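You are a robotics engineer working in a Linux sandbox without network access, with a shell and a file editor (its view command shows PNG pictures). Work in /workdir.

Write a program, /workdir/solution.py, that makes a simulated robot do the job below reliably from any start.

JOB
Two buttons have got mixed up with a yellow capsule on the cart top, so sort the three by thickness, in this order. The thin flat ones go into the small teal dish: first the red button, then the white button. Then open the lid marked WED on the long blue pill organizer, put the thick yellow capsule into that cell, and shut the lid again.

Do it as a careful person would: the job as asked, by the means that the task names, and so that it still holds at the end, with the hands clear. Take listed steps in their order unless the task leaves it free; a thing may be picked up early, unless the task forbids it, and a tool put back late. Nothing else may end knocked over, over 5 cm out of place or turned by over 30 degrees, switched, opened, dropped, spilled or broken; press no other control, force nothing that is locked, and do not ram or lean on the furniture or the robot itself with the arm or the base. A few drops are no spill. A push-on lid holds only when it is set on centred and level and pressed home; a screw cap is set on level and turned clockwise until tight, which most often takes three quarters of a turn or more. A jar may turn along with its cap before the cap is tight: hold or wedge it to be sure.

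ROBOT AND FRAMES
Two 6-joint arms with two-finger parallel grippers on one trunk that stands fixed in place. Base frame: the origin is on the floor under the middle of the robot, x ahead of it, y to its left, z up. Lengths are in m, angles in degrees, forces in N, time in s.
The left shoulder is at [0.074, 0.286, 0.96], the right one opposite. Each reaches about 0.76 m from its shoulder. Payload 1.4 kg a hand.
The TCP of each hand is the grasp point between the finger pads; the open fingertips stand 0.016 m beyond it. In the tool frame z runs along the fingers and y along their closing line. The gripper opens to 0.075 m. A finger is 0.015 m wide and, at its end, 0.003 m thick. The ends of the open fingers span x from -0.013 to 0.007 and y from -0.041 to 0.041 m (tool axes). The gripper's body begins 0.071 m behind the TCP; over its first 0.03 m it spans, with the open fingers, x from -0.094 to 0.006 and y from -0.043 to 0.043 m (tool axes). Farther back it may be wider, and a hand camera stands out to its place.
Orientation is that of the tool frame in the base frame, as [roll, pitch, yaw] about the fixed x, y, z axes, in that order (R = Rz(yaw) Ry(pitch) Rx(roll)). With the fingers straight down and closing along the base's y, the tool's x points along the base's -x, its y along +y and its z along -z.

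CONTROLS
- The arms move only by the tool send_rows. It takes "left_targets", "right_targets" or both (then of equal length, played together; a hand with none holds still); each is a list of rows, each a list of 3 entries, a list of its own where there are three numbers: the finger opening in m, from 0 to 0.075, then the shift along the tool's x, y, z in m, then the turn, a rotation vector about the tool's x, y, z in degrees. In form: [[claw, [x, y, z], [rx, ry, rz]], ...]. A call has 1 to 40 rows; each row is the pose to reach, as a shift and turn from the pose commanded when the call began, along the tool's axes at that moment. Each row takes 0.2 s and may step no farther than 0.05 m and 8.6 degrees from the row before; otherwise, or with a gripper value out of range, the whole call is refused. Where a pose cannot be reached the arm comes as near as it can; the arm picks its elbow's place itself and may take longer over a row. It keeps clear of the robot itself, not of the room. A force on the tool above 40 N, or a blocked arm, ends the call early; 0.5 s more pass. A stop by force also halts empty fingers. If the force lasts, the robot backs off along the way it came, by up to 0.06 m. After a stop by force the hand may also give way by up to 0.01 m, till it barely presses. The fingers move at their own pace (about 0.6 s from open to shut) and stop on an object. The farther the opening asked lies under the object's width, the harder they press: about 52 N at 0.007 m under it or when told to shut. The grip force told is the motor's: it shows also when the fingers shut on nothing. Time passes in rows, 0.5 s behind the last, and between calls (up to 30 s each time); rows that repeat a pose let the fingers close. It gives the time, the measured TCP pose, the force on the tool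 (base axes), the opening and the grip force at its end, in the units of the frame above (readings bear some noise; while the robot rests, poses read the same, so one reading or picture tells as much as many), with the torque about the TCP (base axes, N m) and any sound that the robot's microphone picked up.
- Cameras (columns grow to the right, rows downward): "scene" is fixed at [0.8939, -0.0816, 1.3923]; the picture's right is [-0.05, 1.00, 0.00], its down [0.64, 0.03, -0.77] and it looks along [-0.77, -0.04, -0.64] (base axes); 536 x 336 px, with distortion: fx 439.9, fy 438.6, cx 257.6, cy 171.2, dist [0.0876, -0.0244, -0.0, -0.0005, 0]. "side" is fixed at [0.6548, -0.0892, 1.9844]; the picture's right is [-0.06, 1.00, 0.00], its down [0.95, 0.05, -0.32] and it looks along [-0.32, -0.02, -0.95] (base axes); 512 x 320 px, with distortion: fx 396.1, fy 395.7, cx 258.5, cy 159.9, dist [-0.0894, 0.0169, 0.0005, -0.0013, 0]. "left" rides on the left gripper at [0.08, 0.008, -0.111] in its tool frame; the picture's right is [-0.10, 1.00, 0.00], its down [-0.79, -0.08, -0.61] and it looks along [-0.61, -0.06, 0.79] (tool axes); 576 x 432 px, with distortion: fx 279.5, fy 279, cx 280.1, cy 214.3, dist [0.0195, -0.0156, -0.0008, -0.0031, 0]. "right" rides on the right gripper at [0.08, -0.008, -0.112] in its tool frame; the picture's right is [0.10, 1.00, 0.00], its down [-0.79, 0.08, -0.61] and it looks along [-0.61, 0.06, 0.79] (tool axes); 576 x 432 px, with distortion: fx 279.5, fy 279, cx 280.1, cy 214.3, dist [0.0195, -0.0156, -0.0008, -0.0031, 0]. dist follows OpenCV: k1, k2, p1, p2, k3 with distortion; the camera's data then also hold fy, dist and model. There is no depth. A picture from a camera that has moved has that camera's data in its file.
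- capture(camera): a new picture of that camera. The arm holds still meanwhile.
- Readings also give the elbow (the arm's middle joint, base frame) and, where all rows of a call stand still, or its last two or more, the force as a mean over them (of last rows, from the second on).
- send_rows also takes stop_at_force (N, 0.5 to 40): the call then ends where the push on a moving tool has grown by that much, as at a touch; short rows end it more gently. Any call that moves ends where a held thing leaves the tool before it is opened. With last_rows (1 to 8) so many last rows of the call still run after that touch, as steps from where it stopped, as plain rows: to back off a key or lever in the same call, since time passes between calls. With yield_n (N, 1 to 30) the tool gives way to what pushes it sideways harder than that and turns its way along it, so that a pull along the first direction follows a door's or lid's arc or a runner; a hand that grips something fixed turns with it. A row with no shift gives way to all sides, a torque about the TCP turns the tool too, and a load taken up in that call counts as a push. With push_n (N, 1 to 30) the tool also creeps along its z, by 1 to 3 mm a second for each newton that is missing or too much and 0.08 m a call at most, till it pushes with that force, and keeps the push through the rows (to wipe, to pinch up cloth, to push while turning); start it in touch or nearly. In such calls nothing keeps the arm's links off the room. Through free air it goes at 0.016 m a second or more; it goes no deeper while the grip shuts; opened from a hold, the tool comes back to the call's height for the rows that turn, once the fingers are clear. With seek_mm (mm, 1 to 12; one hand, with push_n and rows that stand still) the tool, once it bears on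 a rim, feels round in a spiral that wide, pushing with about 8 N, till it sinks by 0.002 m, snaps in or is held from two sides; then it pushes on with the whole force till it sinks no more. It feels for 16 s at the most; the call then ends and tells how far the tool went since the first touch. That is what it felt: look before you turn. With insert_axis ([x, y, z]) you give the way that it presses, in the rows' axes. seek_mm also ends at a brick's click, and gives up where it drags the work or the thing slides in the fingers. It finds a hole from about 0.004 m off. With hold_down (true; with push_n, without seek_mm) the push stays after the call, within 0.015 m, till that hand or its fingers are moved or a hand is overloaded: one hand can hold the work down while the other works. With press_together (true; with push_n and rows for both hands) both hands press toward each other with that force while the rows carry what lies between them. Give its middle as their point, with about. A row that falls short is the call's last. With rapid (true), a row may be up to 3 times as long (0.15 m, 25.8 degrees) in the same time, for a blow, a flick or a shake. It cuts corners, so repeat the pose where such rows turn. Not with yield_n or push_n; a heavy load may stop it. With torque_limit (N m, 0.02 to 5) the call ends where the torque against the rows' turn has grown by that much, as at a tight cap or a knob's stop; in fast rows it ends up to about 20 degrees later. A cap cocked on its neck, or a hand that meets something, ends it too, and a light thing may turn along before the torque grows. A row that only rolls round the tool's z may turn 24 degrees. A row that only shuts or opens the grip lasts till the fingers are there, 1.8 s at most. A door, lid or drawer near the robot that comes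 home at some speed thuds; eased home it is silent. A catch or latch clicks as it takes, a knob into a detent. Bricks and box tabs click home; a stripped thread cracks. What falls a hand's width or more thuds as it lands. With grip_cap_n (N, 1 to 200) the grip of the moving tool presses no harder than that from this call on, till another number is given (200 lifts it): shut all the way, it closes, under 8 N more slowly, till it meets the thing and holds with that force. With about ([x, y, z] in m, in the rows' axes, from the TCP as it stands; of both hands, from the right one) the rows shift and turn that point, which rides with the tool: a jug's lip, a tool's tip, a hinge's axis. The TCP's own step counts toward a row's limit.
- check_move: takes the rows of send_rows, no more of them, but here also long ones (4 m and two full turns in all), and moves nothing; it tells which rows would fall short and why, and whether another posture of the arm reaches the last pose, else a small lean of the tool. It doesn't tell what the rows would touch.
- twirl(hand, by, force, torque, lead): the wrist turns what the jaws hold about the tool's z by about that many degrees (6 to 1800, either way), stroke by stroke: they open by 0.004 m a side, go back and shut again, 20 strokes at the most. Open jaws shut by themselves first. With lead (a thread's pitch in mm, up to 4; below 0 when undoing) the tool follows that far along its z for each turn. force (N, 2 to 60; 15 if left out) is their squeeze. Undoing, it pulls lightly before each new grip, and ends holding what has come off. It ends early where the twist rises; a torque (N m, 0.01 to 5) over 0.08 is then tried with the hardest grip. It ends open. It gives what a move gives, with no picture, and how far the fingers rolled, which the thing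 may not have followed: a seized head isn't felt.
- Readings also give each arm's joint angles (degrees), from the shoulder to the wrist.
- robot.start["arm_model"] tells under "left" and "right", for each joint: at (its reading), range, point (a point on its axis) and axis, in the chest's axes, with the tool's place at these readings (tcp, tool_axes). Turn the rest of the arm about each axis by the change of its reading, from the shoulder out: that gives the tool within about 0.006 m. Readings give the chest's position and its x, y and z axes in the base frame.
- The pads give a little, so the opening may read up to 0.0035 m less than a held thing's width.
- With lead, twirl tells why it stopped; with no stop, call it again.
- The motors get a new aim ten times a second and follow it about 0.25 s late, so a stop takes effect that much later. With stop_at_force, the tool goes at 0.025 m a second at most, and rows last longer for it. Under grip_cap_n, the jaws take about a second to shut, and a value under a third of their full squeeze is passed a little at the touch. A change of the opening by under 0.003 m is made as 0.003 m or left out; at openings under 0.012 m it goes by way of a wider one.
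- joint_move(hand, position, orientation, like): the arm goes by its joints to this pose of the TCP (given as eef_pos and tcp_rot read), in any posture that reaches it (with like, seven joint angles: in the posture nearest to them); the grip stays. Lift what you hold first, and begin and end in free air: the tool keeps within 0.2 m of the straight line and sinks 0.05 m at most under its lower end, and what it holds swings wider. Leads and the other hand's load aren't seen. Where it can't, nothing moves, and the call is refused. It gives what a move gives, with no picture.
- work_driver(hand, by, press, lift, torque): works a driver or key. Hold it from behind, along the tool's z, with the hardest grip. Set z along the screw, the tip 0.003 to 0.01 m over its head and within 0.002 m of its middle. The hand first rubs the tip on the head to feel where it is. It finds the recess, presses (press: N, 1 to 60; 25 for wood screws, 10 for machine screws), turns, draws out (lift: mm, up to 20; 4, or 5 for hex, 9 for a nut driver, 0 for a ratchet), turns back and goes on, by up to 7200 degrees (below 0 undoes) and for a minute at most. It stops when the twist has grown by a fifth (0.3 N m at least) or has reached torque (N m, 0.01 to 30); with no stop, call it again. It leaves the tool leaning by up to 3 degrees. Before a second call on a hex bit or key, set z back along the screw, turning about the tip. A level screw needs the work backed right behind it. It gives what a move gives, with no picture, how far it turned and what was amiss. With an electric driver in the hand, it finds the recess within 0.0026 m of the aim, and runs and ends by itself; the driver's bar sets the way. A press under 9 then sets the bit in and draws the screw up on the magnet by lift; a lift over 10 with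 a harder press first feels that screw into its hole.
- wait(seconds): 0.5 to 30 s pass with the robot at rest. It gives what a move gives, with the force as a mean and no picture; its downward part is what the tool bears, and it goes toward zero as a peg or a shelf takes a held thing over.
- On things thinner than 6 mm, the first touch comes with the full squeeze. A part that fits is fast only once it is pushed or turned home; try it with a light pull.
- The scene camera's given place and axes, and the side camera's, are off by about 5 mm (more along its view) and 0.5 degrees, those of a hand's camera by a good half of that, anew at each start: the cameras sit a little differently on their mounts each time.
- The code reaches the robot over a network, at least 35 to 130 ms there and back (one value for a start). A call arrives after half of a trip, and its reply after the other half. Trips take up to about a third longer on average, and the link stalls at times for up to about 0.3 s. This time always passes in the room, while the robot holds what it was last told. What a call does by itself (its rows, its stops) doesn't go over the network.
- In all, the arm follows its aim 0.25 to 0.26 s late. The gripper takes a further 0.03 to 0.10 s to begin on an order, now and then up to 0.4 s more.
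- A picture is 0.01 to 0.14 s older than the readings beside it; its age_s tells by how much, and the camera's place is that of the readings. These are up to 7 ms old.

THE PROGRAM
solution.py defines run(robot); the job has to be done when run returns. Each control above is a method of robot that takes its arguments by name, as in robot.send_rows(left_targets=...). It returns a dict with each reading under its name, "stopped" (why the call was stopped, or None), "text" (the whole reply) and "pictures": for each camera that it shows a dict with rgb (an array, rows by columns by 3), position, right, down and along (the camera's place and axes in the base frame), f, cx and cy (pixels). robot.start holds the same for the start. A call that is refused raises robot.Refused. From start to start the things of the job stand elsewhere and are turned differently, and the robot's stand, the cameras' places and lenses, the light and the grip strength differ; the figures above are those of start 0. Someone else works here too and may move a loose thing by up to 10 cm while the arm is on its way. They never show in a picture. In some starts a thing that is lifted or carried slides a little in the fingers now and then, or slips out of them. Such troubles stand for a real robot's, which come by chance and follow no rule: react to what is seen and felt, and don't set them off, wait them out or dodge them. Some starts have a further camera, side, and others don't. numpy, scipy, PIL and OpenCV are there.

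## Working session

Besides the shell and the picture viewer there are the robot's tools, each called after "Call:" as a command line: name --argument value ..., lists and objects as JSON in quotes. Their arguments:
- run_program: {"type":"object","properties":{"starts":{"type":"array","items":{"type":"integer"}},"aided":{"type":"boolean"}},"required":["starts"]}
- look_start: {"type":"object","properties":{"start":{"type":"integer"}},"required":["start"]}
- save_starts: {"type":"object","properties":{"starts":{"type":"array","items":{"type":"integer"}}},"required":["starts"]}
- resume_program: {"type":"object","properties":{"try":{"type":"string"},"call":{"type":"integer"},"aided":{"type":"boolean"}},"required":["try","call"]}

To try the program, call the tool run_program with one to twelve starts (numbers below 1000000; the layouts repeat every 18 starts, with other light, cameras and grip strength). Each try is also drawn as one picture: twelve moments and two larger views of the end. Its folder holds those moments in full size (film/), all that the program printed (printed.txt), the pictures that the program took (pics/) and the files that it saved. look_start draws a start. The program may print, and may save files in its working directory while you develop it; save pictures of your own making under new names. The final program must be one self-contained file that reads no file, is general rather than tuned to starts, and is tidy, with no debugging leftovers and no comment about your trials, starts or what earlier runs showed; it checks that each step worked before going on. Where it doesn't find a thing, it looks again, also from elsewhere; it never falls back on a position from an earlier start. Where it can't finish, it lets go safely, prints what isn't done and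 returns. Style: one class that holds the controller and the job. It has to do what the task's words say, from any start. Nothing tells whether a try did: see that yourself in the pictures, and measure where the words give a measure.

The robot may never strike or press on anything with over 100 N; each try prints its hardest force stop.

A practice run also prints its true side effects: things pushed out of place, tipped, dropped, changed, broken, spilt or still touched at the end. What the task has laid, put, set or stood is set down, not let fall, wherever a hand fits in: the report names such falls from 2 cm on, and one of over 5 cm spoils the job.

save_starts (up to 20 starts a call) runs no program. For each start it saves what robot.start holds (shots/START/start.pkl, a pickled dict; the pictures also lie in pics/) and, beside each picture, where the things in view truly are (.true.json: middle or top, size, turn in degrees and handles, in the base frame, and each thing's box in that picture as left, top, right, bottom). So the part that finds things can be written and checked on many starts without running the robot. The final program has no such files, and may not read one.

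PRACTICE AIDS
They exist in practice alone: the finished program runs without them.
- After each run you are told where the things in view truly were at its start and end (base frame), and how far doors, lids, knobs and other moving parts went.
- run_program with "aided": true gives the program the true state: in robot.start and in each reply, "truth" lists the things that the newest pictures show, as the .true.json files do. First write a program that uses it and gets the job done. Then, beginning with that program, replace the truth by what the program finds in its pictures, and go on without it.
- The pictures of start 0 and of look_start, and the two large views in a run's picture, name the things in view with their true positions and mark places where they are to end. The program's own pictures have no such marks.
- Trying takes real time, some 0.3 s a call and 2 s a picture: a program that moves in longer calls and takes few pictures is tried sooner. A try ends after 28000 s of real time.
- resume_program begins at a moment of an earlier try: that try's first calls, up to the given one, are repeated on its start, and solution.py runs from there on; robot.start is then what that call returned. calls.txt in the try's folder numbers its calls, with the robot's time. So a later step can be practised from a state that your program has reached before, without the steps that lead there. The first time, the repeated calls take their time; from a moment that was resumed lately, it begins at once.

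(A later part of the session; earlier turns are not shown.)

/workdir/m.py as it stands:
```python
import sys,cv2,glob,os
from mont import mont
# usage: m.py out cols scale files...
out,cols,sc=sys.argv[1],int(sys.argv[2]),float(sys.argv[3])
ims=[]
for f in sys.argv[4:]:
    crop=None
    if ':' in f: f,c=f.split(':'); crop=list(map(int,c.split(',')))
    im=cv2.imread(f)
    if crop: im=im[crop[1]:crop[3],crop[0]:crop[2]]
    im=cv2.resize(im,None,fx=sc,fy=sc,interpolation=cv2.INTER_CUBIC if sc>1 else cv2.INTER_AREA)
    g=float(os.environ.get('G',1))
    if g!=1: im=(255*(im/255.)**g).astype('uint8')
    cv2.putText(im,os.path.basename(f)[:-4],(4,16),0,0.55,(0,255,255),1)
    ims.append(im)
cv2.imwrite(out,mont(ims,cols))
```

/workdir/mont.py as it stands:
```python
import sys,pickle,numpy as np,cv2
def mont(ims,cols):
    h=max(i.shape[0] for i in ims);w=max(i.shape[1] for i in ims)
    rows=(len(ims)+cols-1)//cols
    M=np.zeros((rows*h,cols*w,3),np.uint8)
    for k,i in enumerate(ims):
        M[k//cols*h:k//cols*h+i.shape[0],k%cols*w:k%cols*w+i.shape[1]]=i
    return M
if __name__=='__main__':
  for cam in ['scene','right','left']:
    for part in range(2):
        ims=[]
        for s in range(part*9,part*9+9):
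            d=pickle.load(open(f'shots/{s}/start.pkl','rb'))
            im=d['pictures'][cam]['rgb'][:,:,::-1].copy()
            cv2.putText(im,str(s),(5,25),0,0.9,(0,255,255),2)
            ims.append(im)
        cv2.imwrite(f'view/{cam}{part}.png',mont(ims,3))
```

Call:
run_program --starts '[0]' --aided true

```text
start 0: the program ran to its end; ended at 77 s after 54 calls; force stops 0; side effects: pill box friday is still touched; picture: runs/007_start0/film.png
truly, at the start (base frame, m): coat button middle [0.356, -0.119, 0.802], turned -9.0 degrees; pill dish middle [0.47, -0.217, 0.81], turned 0.0 degrees; coat button middle [0.379, -0.207, 0.802], turned 74.0 degrees; morning pill organizer wednesday lid middle [0.465, -0.027, 0.826], turned to -0.0 degrees (shut 0.0, open 110.0); fish oil capsule middle [0.38, 0.039, 0.805], turned 160.0 degrees; morning pill organizer wednesday cell top [0.47, -0.027, 0.804], turned -90.0 degrees; morning pill organizer saturday lid middle [0.465, -0.134, 0.826], turned to -0.0 degrees (shut 0.0, open 110.0); morning pill organizer monday lid middle [0.465, 0.044, 0.826], turned to -0.0 degrees (shut 0.0, open 110.0); morning pill organizer friday lid middle [0.465, -0.099, 0.826], turned to -0.0 degrees (shut 0.0, open 110.0); morning pill organizer sunday lid middle [0.465, 0.08, 0.826], turned to -0.0 degrees (shut 0.0, open 110.0); morning pill organizer tuesday lid middle [0.465, 0.009, 0.826], turned to -0.0 degrees (shut 0.0, open 110.0); morning pill organizer thursday lid middle [0.465, -0.063, 0.826], turned to -0.0 degrees (shut 0.0, open 110.0); morning pill organizer middle [0.47, -0.027, 0.812], turned -90.0 degrees; microwave timer middle [0.383, 0.32, 0.93], turned to 0.0 degrees (shut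 0.0, open 200.0); cart leaf bracket middle [0.339, 0.334, 0.733], turned to 0.0 degrees (shut 0.0, open 90.0); lid middle [0.75, -0.237, 1.01], turned 90.0 degrees
truly, at the end (base frame, m): coat button middle [0.356, -0.119, 0.802], turned -9.0 degrees; pill dish middle [0.47, -0.217, 0.81], turned 0.0 degrees; coat button middle [0.379, -0.207, 0.802], turned 74.0 degrees; morning pill organizer wednesday lid middle [0.471, -0.027, 0.826], turned to -0.0 degrees (shut 0.0, open 110.0); fish oil capsule middle [0.38, 0.039, 0.805], turned 160.0 degrees; morning pill organizer wednesday cell top [0.476, -0.027, 0.804], turned -93.0 degrees; morning pill organizer friday lid middle [0.468, -0.098, 0.826], turned to -0.0 degrees (shut 0.0, open 110.0); morning pill organizer thursday lid middle [0.47, -0.062, 0.826], turned to -0.0 degrees (shut 0.0, open 110.0); morning pill organizer saturday lid middle [0.466, -0.134, 0.826], turned to -0.0 degrees (shut 0.0, open 110.0); morning pill organizer tuesday lid middle [0.473, 0.009, 0.826], turned to -0.0 degrees (shut 0.0, open 110.0); morning pill organizer middle [0.476, -0.027, 0.812], turned -93.0 degrees; morning pill organizer monday lid middle [0.475, 0.045, 0.826], turned to -0.0 degrees (shut 0.0, open 110.0); morning pill organizer sunday lid middle [0.477, 0.08, 0.826], turned to -0.0 degrees (shut 0.0, open 110.0); water bottle middle [0.75, -0.237, 0.906], turned 90.0 degrees; microwave cord middle [0.75, 0.164, 0.812]; lid middle [0.75, -0.237, 1.01], turned 90.0 degrees
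truly, parts that move: morning pill organizer wednesday lid turns from 0 (shut) to 110 (open) degrees: -0 at the start, -0 to 0.1 on the way, -0 at the end; morning pill organizer saturday lid turns from 0 (shut) to 110 (open) degrees: -0 at the start, -0 to -0 on the way, -0 at the end; morning pill organizer monday lid turns from 0 (shut) to 110 (open) degrees: -0 at the start, -0 to -0 on the way, -0 at the end; morning pill organizer friday lid turns from 0 (shut) to 110 (open) degrees: -0 at the start, -0 to -0 on the way, -0 at the end; morning pill organizer sunday lid turns from 0 (shut) to 110 (open) degrees: -0 at the start, -0 to -0 on the way, -0 at the end; morning pill organizer tuesday lid turns from 0 (shut) to 110 (open) degrees: -0 at the start, -0 to -0 on the way, -0 at the end; morning pill organizer thursday lid turns from 0 (shut) to 110 (open) degrees: -0 at the start, -0 to -0 on the way, -0 at the end; microwave timer turns from 0 (shut) to 200 (open) degrees: 0 at the start, 0 to 0 on the way, 0 at the end
.037 {'left': ([-24.8, 0.2, 33.8], [1.1, -0.2, -4.8]), 'right': ([-12.4, -45.3, 27.2], [-0.4, -1.0, 7.4])} org [([0.47, -0.027, 0.812], -90.0, 0)] lid [0.0] 
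#47 t=64.7 left to [454.2 -34.6 860.2] miss [ -6.8   3.3 -17.3] 3.2deg F [-1.2, -0.6, -5.8] 
z 0.040 {'left': ([-25.2, 0.6, 34.3], [-1.2, -0.6, -5.8]), 'right': ([-12.4, -45.3, 27.2], [-0.6, -0.8, 6.9])} org [([0.47, -0.027, 0.812], -90.0, 0)] lid [0.1] 
#48 t=66.7 left to [455.7 -34.6 863.2] miss [ -7.9   3.4 -19.9] 3.9deg F [-0.4, -0.6, -5.6] 
z 0.043 {'left': ([-24.9, 0.8, 34.5], [-0.4, -0.6, -5.6]), 'right': ([-12.3, -45.3, 27.2], [-1.2, -1.0, 7.6])} org [([0.47, -0.027, 0.812], -90.0, 0)] lid [0.1] 
#49 t=68.9 left to [457.2 -34.6 866.2] miss [ -7.7   4.6 -21.7] 4.3deg F [-0.2, -2.0, -5.6] 
z 0.046 {'left': ([-23.3, 2.0, 35.6], [-0.2, -2.0, -5.6]), 'right': ([-11.3, -45.0, 27.3], [0.0, 0.3, 6.7])} org [([0.473, -0.027, 0.812], -92.0, 0)] lid [0.0] 
#50 t=71.1 left to [458.7 -34.6 869.2] miss [ -9.1   4.6 -24.4] 4.7deg F [-0.3, -1.2, -5.2] 
z 0.049 {'left': ([-23.3, 2.0, 35.8], [-0.3, -1.2, -5.2]), 'right': ([-11.2, -45.0, 27.2], [0.6, -0.9, 7.1])} org [([0.473, -0.027, 0.812], -92.0, 0)] lid [0.1] 
#51 t=73.5 left to [460.2 -34.6 872.2] miss [-10.1   5.2 -25.4] 4.8deg F [1.3, -2.6, -5.5] 
z 0.052 {'left': ([-22.8, 2.6, 37.8], [1.3, -2.6, -5.5]), 'right': ([-10.1, -44.9, 27.7], [0.5, 0.8, 6.2])} org [([0.476, -0.027, 0.812], -93.0, 0)] lid [0.1] 
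#52 t=75.9 left to [461.7 -34.6 875.2] miss [-1.1 -0.3 -1.7] 0.4deg F [-0.7, 1.2, -1.8] 
z 0.055 {'left': ([-11.6, -3.1, 65.5], [-0.7, 1.2, -1.8]), 'right': ([-9.8, -44.9, 27.6], [-1.3, -0.7, 7.5])} org [([0.476, -0.027, 0.812], -93.0, 0)] lid [-0.0] 
#53 look left err [11.2 -1.2 -8.9  0.6  1.4  0.7] org[12.6 -9.7]
#54 look scene err [-3.6  0.7 -1.8  0.2 -0.   0.1] org[13.6 -9.6] dis[-0.9 -0.5]
 {'left': ([-19.4, -2.2, 66.0], [-0.7, 1.2, -1.8]), 'right': ([-15.0, -44.5, 27.6], [-1.3, -0.7, 7.5])} org [([0.476, -0.027, 0.812], -93.0, 0)] lid [-0.0] 
{'left_tcp_rot', 'left_joint angles', 'right_mean force', 'left_ft_torque', 'right_ft_torque', 'text', 'time_s', "right joints allow a turn about the tool's z of", 'right_tcp_rot', 'right_joint angles', 'chest position', 'left_elbow', 'right_force', 'chest axes', 'right_finger_gap', 'left_grasp_force', 'right_eef_pos', 'left_force', "left joints allow a turn about the tool's z of", 'left_mean force', 'truth', 'left_eef_pos', 'pictures', 'left_finger_gap', 'right_grasp_force', 'right_elbow', 'stopped', 'taken'}
```

```bash
cd /workdir/runs/007_start0 && cut -c1-220 printed.txt | head -75; ls
```

```text
#0 look scene err [-0.  0.  0. -0. -0.  0.] org[ 15.9 -11.4] dis[-1.7 -0.9]
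#1 t=2.4 right to [ 412.4 -158.4  944.5] miss [ 1.2 -1.   0.2] 0.3deg F [0.1, 0.0, 0.2] 
#2 look right err [ 18.5 -13.8  -4.3  -1.3   3.2   1.8] org[ 15.3 -10.3] dis[-2.1 -1.7] red[-1.4  1. ] whi[-2.3 -0.4] cap[1.4 0.3]
#3 look right err [ 18.7 -13.9  -4.1  -1.3   3.3   1.8] org[ 15.2 -10.4] dis[-2.1 -1.6] red[-1.4  1.1] whi[-2.2 -0.4] cap[1.5 0.5]
#4 t=5.4 right to [ 408.2 -239.3  943.8] miss [-0.2  0.4 -0.2] 0.7deg F [3.5, 2.1, 1.3] 
#5 look right err [ 17.5 -10.   -5.6  -1.3   3.    2.1] org[ 14.9 -12.3] dis[-1.8 -0.8] red[-0.3  2.5] whi[-1.2  0.9] cap[2.  2.3]
#6 t=8.8 left to [412.1 -38.6 944.5] miss [ 4.5 -3.9  0.5] 3.5deg F [-7.2, 6.3, -1.8] 
#7 look left err [ 8.1 -1.4  1.   0.3  0.8  0. ] org[ 14.9 -11.8] dis[-1.6 -1.5] red[-1.1  2.5] whi[-1.1 -0.6] cap[1.8 2.2] tips [ 3.8  3.3 -4.4] False
#8 t=11.3 left to [478.1 -38.8 883.3] miss [ -6.6   5.3 -11.2] 2.0deg F [8.7, -8.9, 1.0] 
#9 look left err [10.  -3.6 -4.9  0.7  1.4  0. ] org[12.5 -8.5] tips [ 3.8  3.3 -4.1] True
#10 t=16.3 left to [340.9  40.3 908. ] miss [0.8 0.  1.6] 0.3deg F [1.3, -2.2, -0.8] 
#11 look left err [14.  -0.4 -7.2  0.9  1.3  0.2] org[11.9 -9.9] dis[ 1.1 -0.9] red[ 1.5 -2.8] whi[ 1.6 -4.8] cap[1.1 0.5]
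#12 t=19.4 right to [ 460.7 -105.5  881.9] miss [0.5 2.3 1.3] 0.4deg F [-4.2, -1.7, -0.1] 
#13 look right err [ 17.4 -11.4  -6.5  -2.5   1.2   2.2] org[ 14.4 -10.1] red[-2.3 -0.2] cap[-2.1  0.3]
#14 right grip (0.0, 20) -> 0.0 9.9
#15 t=26.2 right to [465.5 -91.8 851.9] miss [-1.1  0.4 -1.8] 0.4deg F [-4.4, -1.8, 0.4] 
#16 t=27.2 right to [465.5 -91.8 851.9] miss [ 2.5 -0.6  1. ] 0.5deg F [1.5, 0.0, -1.7] 
#17 t=28.1 right to [465.5 -91.8 851.9] miss [-3.8 -1.1 -1.5] 0.5deg F [4.2, 0.7, -1.1] 
#18 t=29.1 right to [465.5 -91.8 851.9] miss [-1.  -0.8  0.4] 0.3deg F [-3.8, -0.9, 0.1] 
#19 look right err [ 16.6 -10.8  -7.4  -1.6   0.7   2.5] org[14.4 -9.8] red[-1.8 -1.6] cap[-1.9  0.3]
#20 t=30.8 right to [465.1 -91.4 846.9] miss [-0.7 -1.4 -2.3] 0.2deg F [-2.7, -1.9, 0.0] 
#21 t=31.8 right to [465.1 -91.4 846.9] miss [-0.4 -0.  -0.5] 0.2deg F [-2.8, -1.1, -2.5] 
#22 t=33.0 right to [465.1 -91.4 838.9] miss [2.4 0.6 3.9] 0.5deg F [1.1, 0.1, 2.7] 
touch {'left': ([-126.8, 76.3, 99.0], [1.8, -2.6, -0.8]), 'right': ([-13.6, -45.3, 30.9], [1.1, 0.1, 2.7])} org [([0.47, -0.027, 0.812], -90.0, 0)] lid [-0.0] 
#23 look right err [ 17.1 -10.4 -11.1  -1.7  -2.8   2.4] org[ 13.9 -10.2]
bear {'left': ([-126.3, 76.7, 99.0], [0.9, -2.4, -0.9]), 'right': ([-12.2, -44.5, 25.9], [0.1, -0.7, 9.1])} org [([0.47, -0.027, 0.812], -90.0, 0)] lid [-0.0] 
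#25 look right err [ 17.4 -10.4  -9.9  -1.5  -3.1   2.3] org[ 13.6 -10.2]
 {'left': ([-126.1, 76.6, 99.0], [0.9, -2.4, -0.9]), 'right': ([-11.7, -44.6, 27.1], [0.1, -0.7, 9.1])} org [([0.47, -0.027, 0.812], -90.0, 0)] lid [-0.0] 
#26 left grip (0.03,) -> 0.031 0.0
#27 t=42.4 left to [399.5 -17.4 860.2] miss [-1.9  1.8  4.7] 0.5deg F [-2.8, 2.1, 1.5] 
#28 t=43.4 left to [399.5 -17.4 860.2] miss [ 0.4 -1.7  0. ] 0.5deg F [-2.1, 2.8, -0.2] 
#29 t=44.3 left to [399.5 -17.4 860.2] miss [ 0.5 -0.1  0.4] 0.3deg F [0.1, -0.2, -1.4] 
#30 look left err [13.7 -1.2 -8.6  1.   1.5 -0. ] org[13.3 -8.7] whi[ 0.2 -7. ] cap[-0.1 -0.4]
#31 t=46.7 left to [433.  -30.1 837.2] miss [-0.8  2.1 -0.2] 0.4deg F [-2.4, 2.5, 1.7] 
#32 t=47.7 left to [433.  -30.1 837.2] miss [-0.2 -2.5  0.6] 0.3deg F [-1.2, 3.3, 1.9] 
#33 t=48.6 left to [433.  -30.1 837.2] miss [-0.3  1.5 -0.1] 0.1deg F [1.1, -0.5, 0.2] 
#34 t=49.6 left to [433.  -30.1 837.2] miss [-0.9 -0.5  0.4] 0.1deg F [-2.1, 3.2, 0.9] 
#35 look left err [14.4 -1.  -9.1  0.9  1.6 -0.1] org[12.6 -7.4] cap[ 0.5 -3.2]
#36 t=51.2 left to [432.4 -28.7 836.2] miss [ 0.1  0.2 -0.2] 0.1deg F [-0.7, -1.6, -0.6] 
#37 t=52.5 left to [449.9 -32.7 836.2] miss [-0.4  0.1  0.4] 0.2deg F [-4.0, 5.4, 2.0] 
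#38 look left err [13.8 -1.6 -9.5  0.8  1.4 -0. ] org[12.8 -8.1] cap[ 0.7 -1.2]
#39 look scene err [-2.7  0.8 -1.7  0.1 -0.  -0. ] org[14.4 -9.2] dis[-1.3 -0.8]
under {'left': ([-23.1, -1.5, 28.3], [-4.0, 5.4, 2.0]), 'right': ([-12.5, -45.4, 27.2], [0.0, -0.9, 8.2])} org [([0.47, -0.027, 0.812], -90.0, 0)] lid [-0.0] 
#40 t=54.5 left to [451.7 -34.6 839.2] miss [-1.9  0.5 -2.1] 0.5deg F [-2.9, 1.2, -2.0] 
z 0.019 {'left': ([-22.4, -2.2, 29.1], [-2.9, 1.2, -2.0]), 'right': ([-12.4, -45.4, 27.2], [-1.0, 0.5, 7.8])} org [([0.47, -0.027, 0.812], -90.0, 0)] lid [-0.0] 
#41 t=55.6 left to [451.7 -34.6 842.2] miss [-1.8 -0.2 -3.1] 0.8deg F [-0.9, -1.0, -2.1] 
z 0.022 {'left': ([-22.4, -2.9, 31.0], [-0.9, -1.0, -2.1]), 'right': ([-12.4, -45.4, 27.2], [0.1, -1.1, 7.9])} org [([0.47, -0.027, 0.812], -90.0, 0)] lid [-0.0] 
#42 t=56.8 left to [451.7 -34.6 845.2] miss [-1.9  0.6 -5.7] 1.1deg F [-0.5, -0.4, -2.6] 
z 0.025 {'left': ([-22.5, -2.1, 31.3], [-0.5, -0.4, -2.6]), 'right': ([-12.4, -45.4, 27.2], [-0.7, 0.1, 7.6])} org [([0.47, -0.027, 0.812], -90.0, 0)] lid [0.0] 
#43 t=58.2 left to [451.7 -34.6 848.2] miss [-2.4  1.1 -8. ] 1.8deg F [1.0, -2.9, -4.0] 
z 0.028 {'left': ([-23.1, -1.5, 31.9], [1.0, -2.9, -4.0]), 'right': ([-12.4, -45.4, 27.2], [-0.2, -1.0, 7.4])} org [([0.47, -0.027, 0.812], -90.0, 0)] lid [0.0] 
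#44 t=59.6 left to [451.7 -34.6 851.2] miss [ -3.2   1.9 -10.3] 2.1deg F [0.7, -2.4, -4.5] 
z 0.031 {'left': ([-23.9, -0.7, 32.5], [0.7, -2.4, -4.5]), 'right': ([-12.4, -45.4, 27.2], [-0.7, -0.8, 7.2])} org [([0.47, -0.027, 0.812], -90.0, 0)] lid [0.0] 
#45 t=61.2 left to [451.7 -34.6 854.2] miss [ -3.7   2.5 -12.7] 2.2deg F [0.9, -3.2, -4.4] 
z 0.034 {'left': ([-24.5, -0.2, 33.1], [0.9, -3.2, -4.4]), 'right': ([-12.4, -45.4, 27.2], [-0.3, -1.0, 7.4])} org [([0.47, -0.027, 0.812], -90.0, 0)] lid [0.0] 
#46 t=62.9 left to [452.7 -34.6 857.2] miss [ -5.    2.8 -14.9] 2.7deg F [1.1, -0.2, -4.8] 
z 0.037 {'left': ([-24.8, 0.2, 33.8], [1.1, -0.2, -4.8]), 'right': ([-12.4, -45.3, 27.2], [-0.4, -1.0, 7.4])} org [([0.47, -0.027, 0.812], -90.0, 0)] lid [0.0] 
#47 t=64.7 left to [454.2 -34.6 860.2] miss [ -6.8   3.3 -17.3] 3.2deg F [-1.2, -0.6, -5.8] 
z 0.040 {'left': ([-25.2, 0.6, 34.3], [-1.2, -0.6, -5.8]), 'right': ([-12.4, -45.3, 27.2], [-0.6, -0.8, 6.9])} org [([0.47, -0.027, 0.812], -90.0, 0)] lid [0.1] 
#48 t=66.7 left to [455.7 -34.6 863.2] miss [ -7.9   3.4 -19.9] 3.9deg F [-0.4, -0.6, -5.6] 
z 0.043 {'left': ([-24.9, 0.8, 34.5], [-0.4, -0.6, -5.6]), 'right': ([-12.3, -45.3, 27.2], [-1.2, -1.0, 7.6])} org [([0.47, -0.027, 0.812], -90.0, 0)] lid [0.1] 
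#49 t=68.9 left to [457.2 -34.6 866.2] miss [ -7.7   4.6 -21.7] 4.3deg F [-0.2, -2.0, -5.6] 
z 0.046 {'left': ([-23.3, 2.0, 35.6], [-0.2, -2.0, -5.6]), 'right': ([-11.3, -45.0, 27.3], [0.0, 0.3, 6.7])} org [([0.473, -0.027, 0.812], -92.0, 0)] lid [0.0] 
#50 t=71.1 left to [458.7 -34.6 869.2] miss [ -9.1   4.6 -24.4] 4.7deg F [-0.3, -1.2, -5.2] 
z 0.049 {'left': ([-23.3, 2.0, 35.8], [-0.3, -1.2, -5.2]), 'right': ([-11.2, -45.0, 27.2], [0.6, -0.9, 7.1])} org [([0.473, -0.027, 0.812], -92.0, 0)] lid [0.1] 
#51 t=73.5 left to [460.2 -34.6 872.2] miss [-10.1   5.2 -25.4] 4.8deg F [1.3, -2.6, -5.5] 
z 0.052 {'left': ([-22.8, 2.6, 37.8], [1.3, -2.6, -5.5]), 'right': ([-10.1, -44.9, 27.7], [0.5, 0.8, 6.2])} org [([0.476, -0.027, 0.812], -93.0, 0)] lid [0.1] 
#52 t=75.9 left to [461.7 -34.6 875.2] miss [-1.1 -0.3 -1.7] 0.4deg F [-0.7, 1.2, -1.8] 
z 0.055 {'left': ([-11.6, -3.1, 65.5], [-0.7, 1.2, -1.8]), 'right': ([-9.8, -44.9, 27.6], [-1.3, -0.7, 7.5])} org [([0.476, -0.027, 0.812], -93.0, 0)] lid [-0.0] 
#53 look left err [11.2 -1.2 -8.9  0.6  1.4  0.7] org[12.6 -9.7]
#54 look scene err [-3.6  0.7 -1.8  0.2 -0.   0.1] org[13.6 -9.6] dis[-0.9 -0.5]
 {'left': ([-19.4, -2.2, 66.0], [-0.7, 1.2, -1.8]), 'right': ([-15.0, -44.5, 27.6], [-1.3, -0.7, 7.5])} org [([0.476, -0.027, 0.812], -93.0, 0)] lid [-0.0] 
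{'left_tcp_rot', 'left_joint angles', 'right_mean force', 'left_ft_torque', 'right_ft_torque', 'text', 'time_s', "right joints allow a turn about the tool's z of", 'right_tcp_rot', 'right_joint angles', 'chest position',
calls.txt
film
film.png
o000_scene.jpg
o002_right.jpg
o003_right.jpg
o005_right.jpg
o007_left.jpg
o009_left.jpg
o011_left.jpg
o013_right.jpg
o019_right.jpg
o023_right.jpg
o025_right.jpg
o030_left.jpg
o035_left.jpg
o038_left.jpg
o039_scene.jpg
o053_left.jpg
o054_scene.jpg
pics
printed.txt
shots.pkl
solution.py
```

```bash
cd /workdir && P=runs/007_start0 && python3 m.py view/a.png 3 0.55 $P/o002_right.jpg $P/o009_left.jpg $P/o019_right.jpg $P/o023_right.jpg $P/o030_left.jpg $P/o035_left.jpg $P/o038_left.jpg $P/o039_scene.jpg $P/o053_left.jpg
```

```text
(no output)
```

View /workdir/view/a.png

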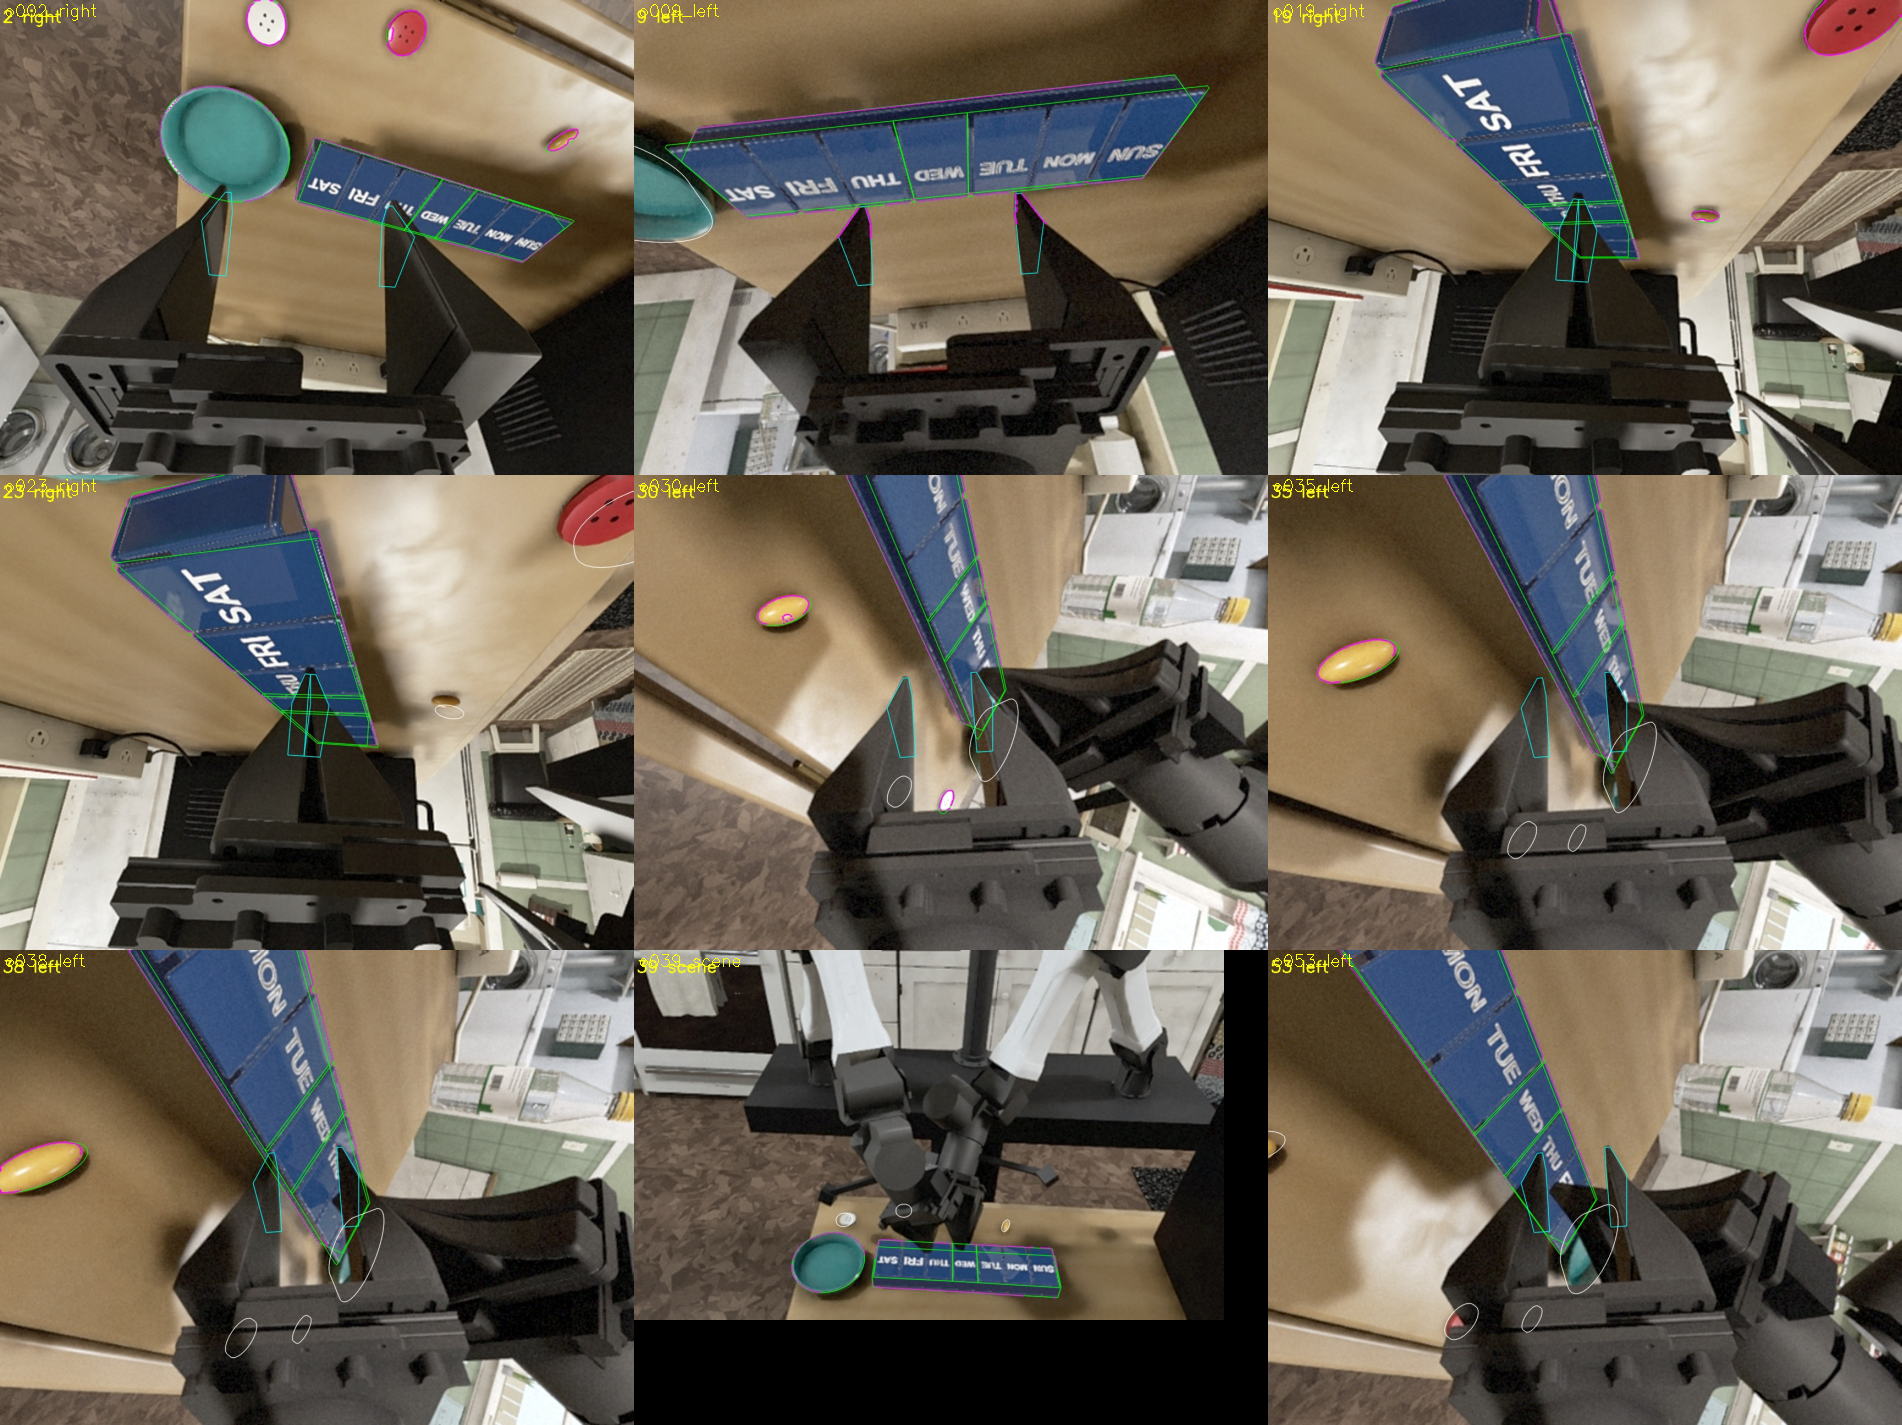

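```bash
cd /workdir && P=runs/007_start0 && ls $P/film $P/pics | head -60; G=0.6 python3 m.py view/a.png 2 4.5 $P/pics/038_left.png:170,110,370,280 $P/pics/053_left.png:170,110,370,280 $P/pics/039_scene.png:200,170,400,336 $P/pics/054_scene.png:200,170,400,336
```

```text
runs/007_start0/film:
00_0s.png
01_5s.png
02_16s.png
03_25s.png
04_31s.png
05_36s.png
06_48s.png
07_53s.png
08_58s.png
09_65s.png
10_77s.png
11_77s.png

runs/007_start0/pics:
000_left.json
000_left.png
000_right.json
000_right.png
000_scene.json
000_scene.png
000_side.json
000_side.png
002_right.json
002_right.png
003_right.json
003_right.png
006_right.json
006_right.png
008_left.json
008_left.png
011_left.json
011_left.png
013_left.json
013_left.png
016_right.json
016_right.png
023_right.json
023_right.png
028_right.json
028_right.png
030_right.json
030_right.png
037_left.json
037_left.png
043_left.json
043_left.png
046_left.json
046_left.png
047_scene.json
047_scene.png
064_left.json
064_left.png
065_scene.json
065_scene.png[ WARN:0@0.012] global loadsave.cpp:275 findDecoder imread_('runs/007_start0/pics/038_left.png'): can't open/read file: check file path/integrity
Traceback (most recent call last):
  File "/workdir/m.py", line 10, in <module>
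    if crop: im=im[crop[1]:crop[3],crop[0]:crop[2]]
                ~~^^^^^^^^^^^^^^^^^^^^^^^^^^^^^^^^^
TypeError: 'NoneType' object is not subscriptable
```

View /workdir/view/a.png

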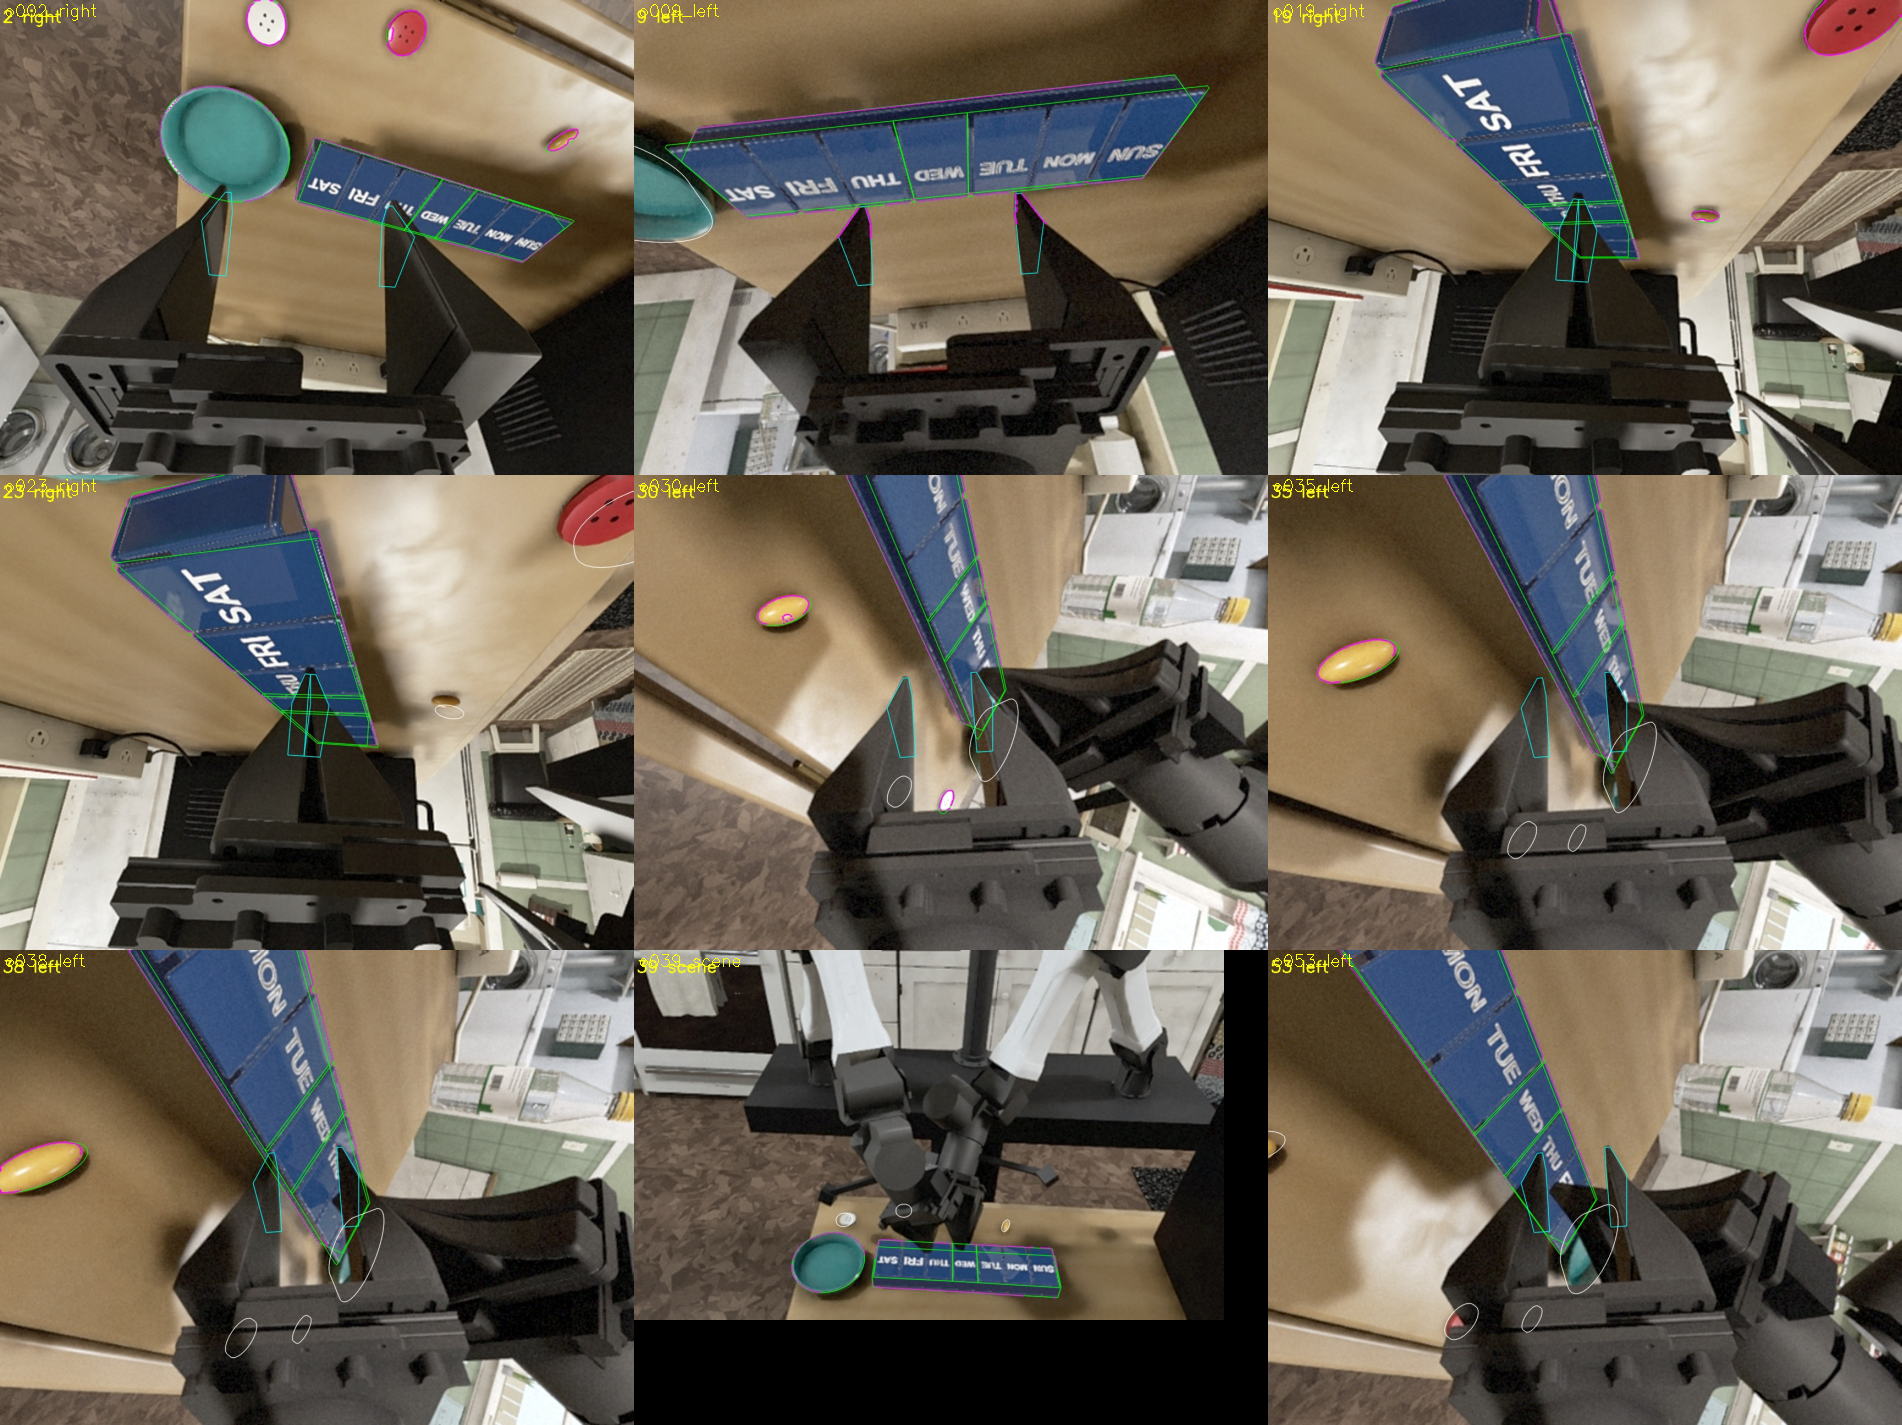

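```bash
cd /workdir && P=runs/007_start0 && cat $P/calls.txt | sed -n 14,22p | cut -c1-200; G=0.6 python3 m.py view/a.png 2 4 $P/pics/046_left.png:170,110,370,250 $P/pics/064_left.png:170,110,370,250 $P/pics/047_scene.png:200,190,400,330 $P/pics/065_scene.png:200,190,400,330
```

```text
14 24.6 s send_rows
15 26.2 s send_rows
16 27.2 s send_rows
17 28.1 s send_rows
18 29.1 s send_rows
19 29.2 s capture
20 30.8 s send_rows
21 31.8 s send_rows
22 33.0 s send_rows
```

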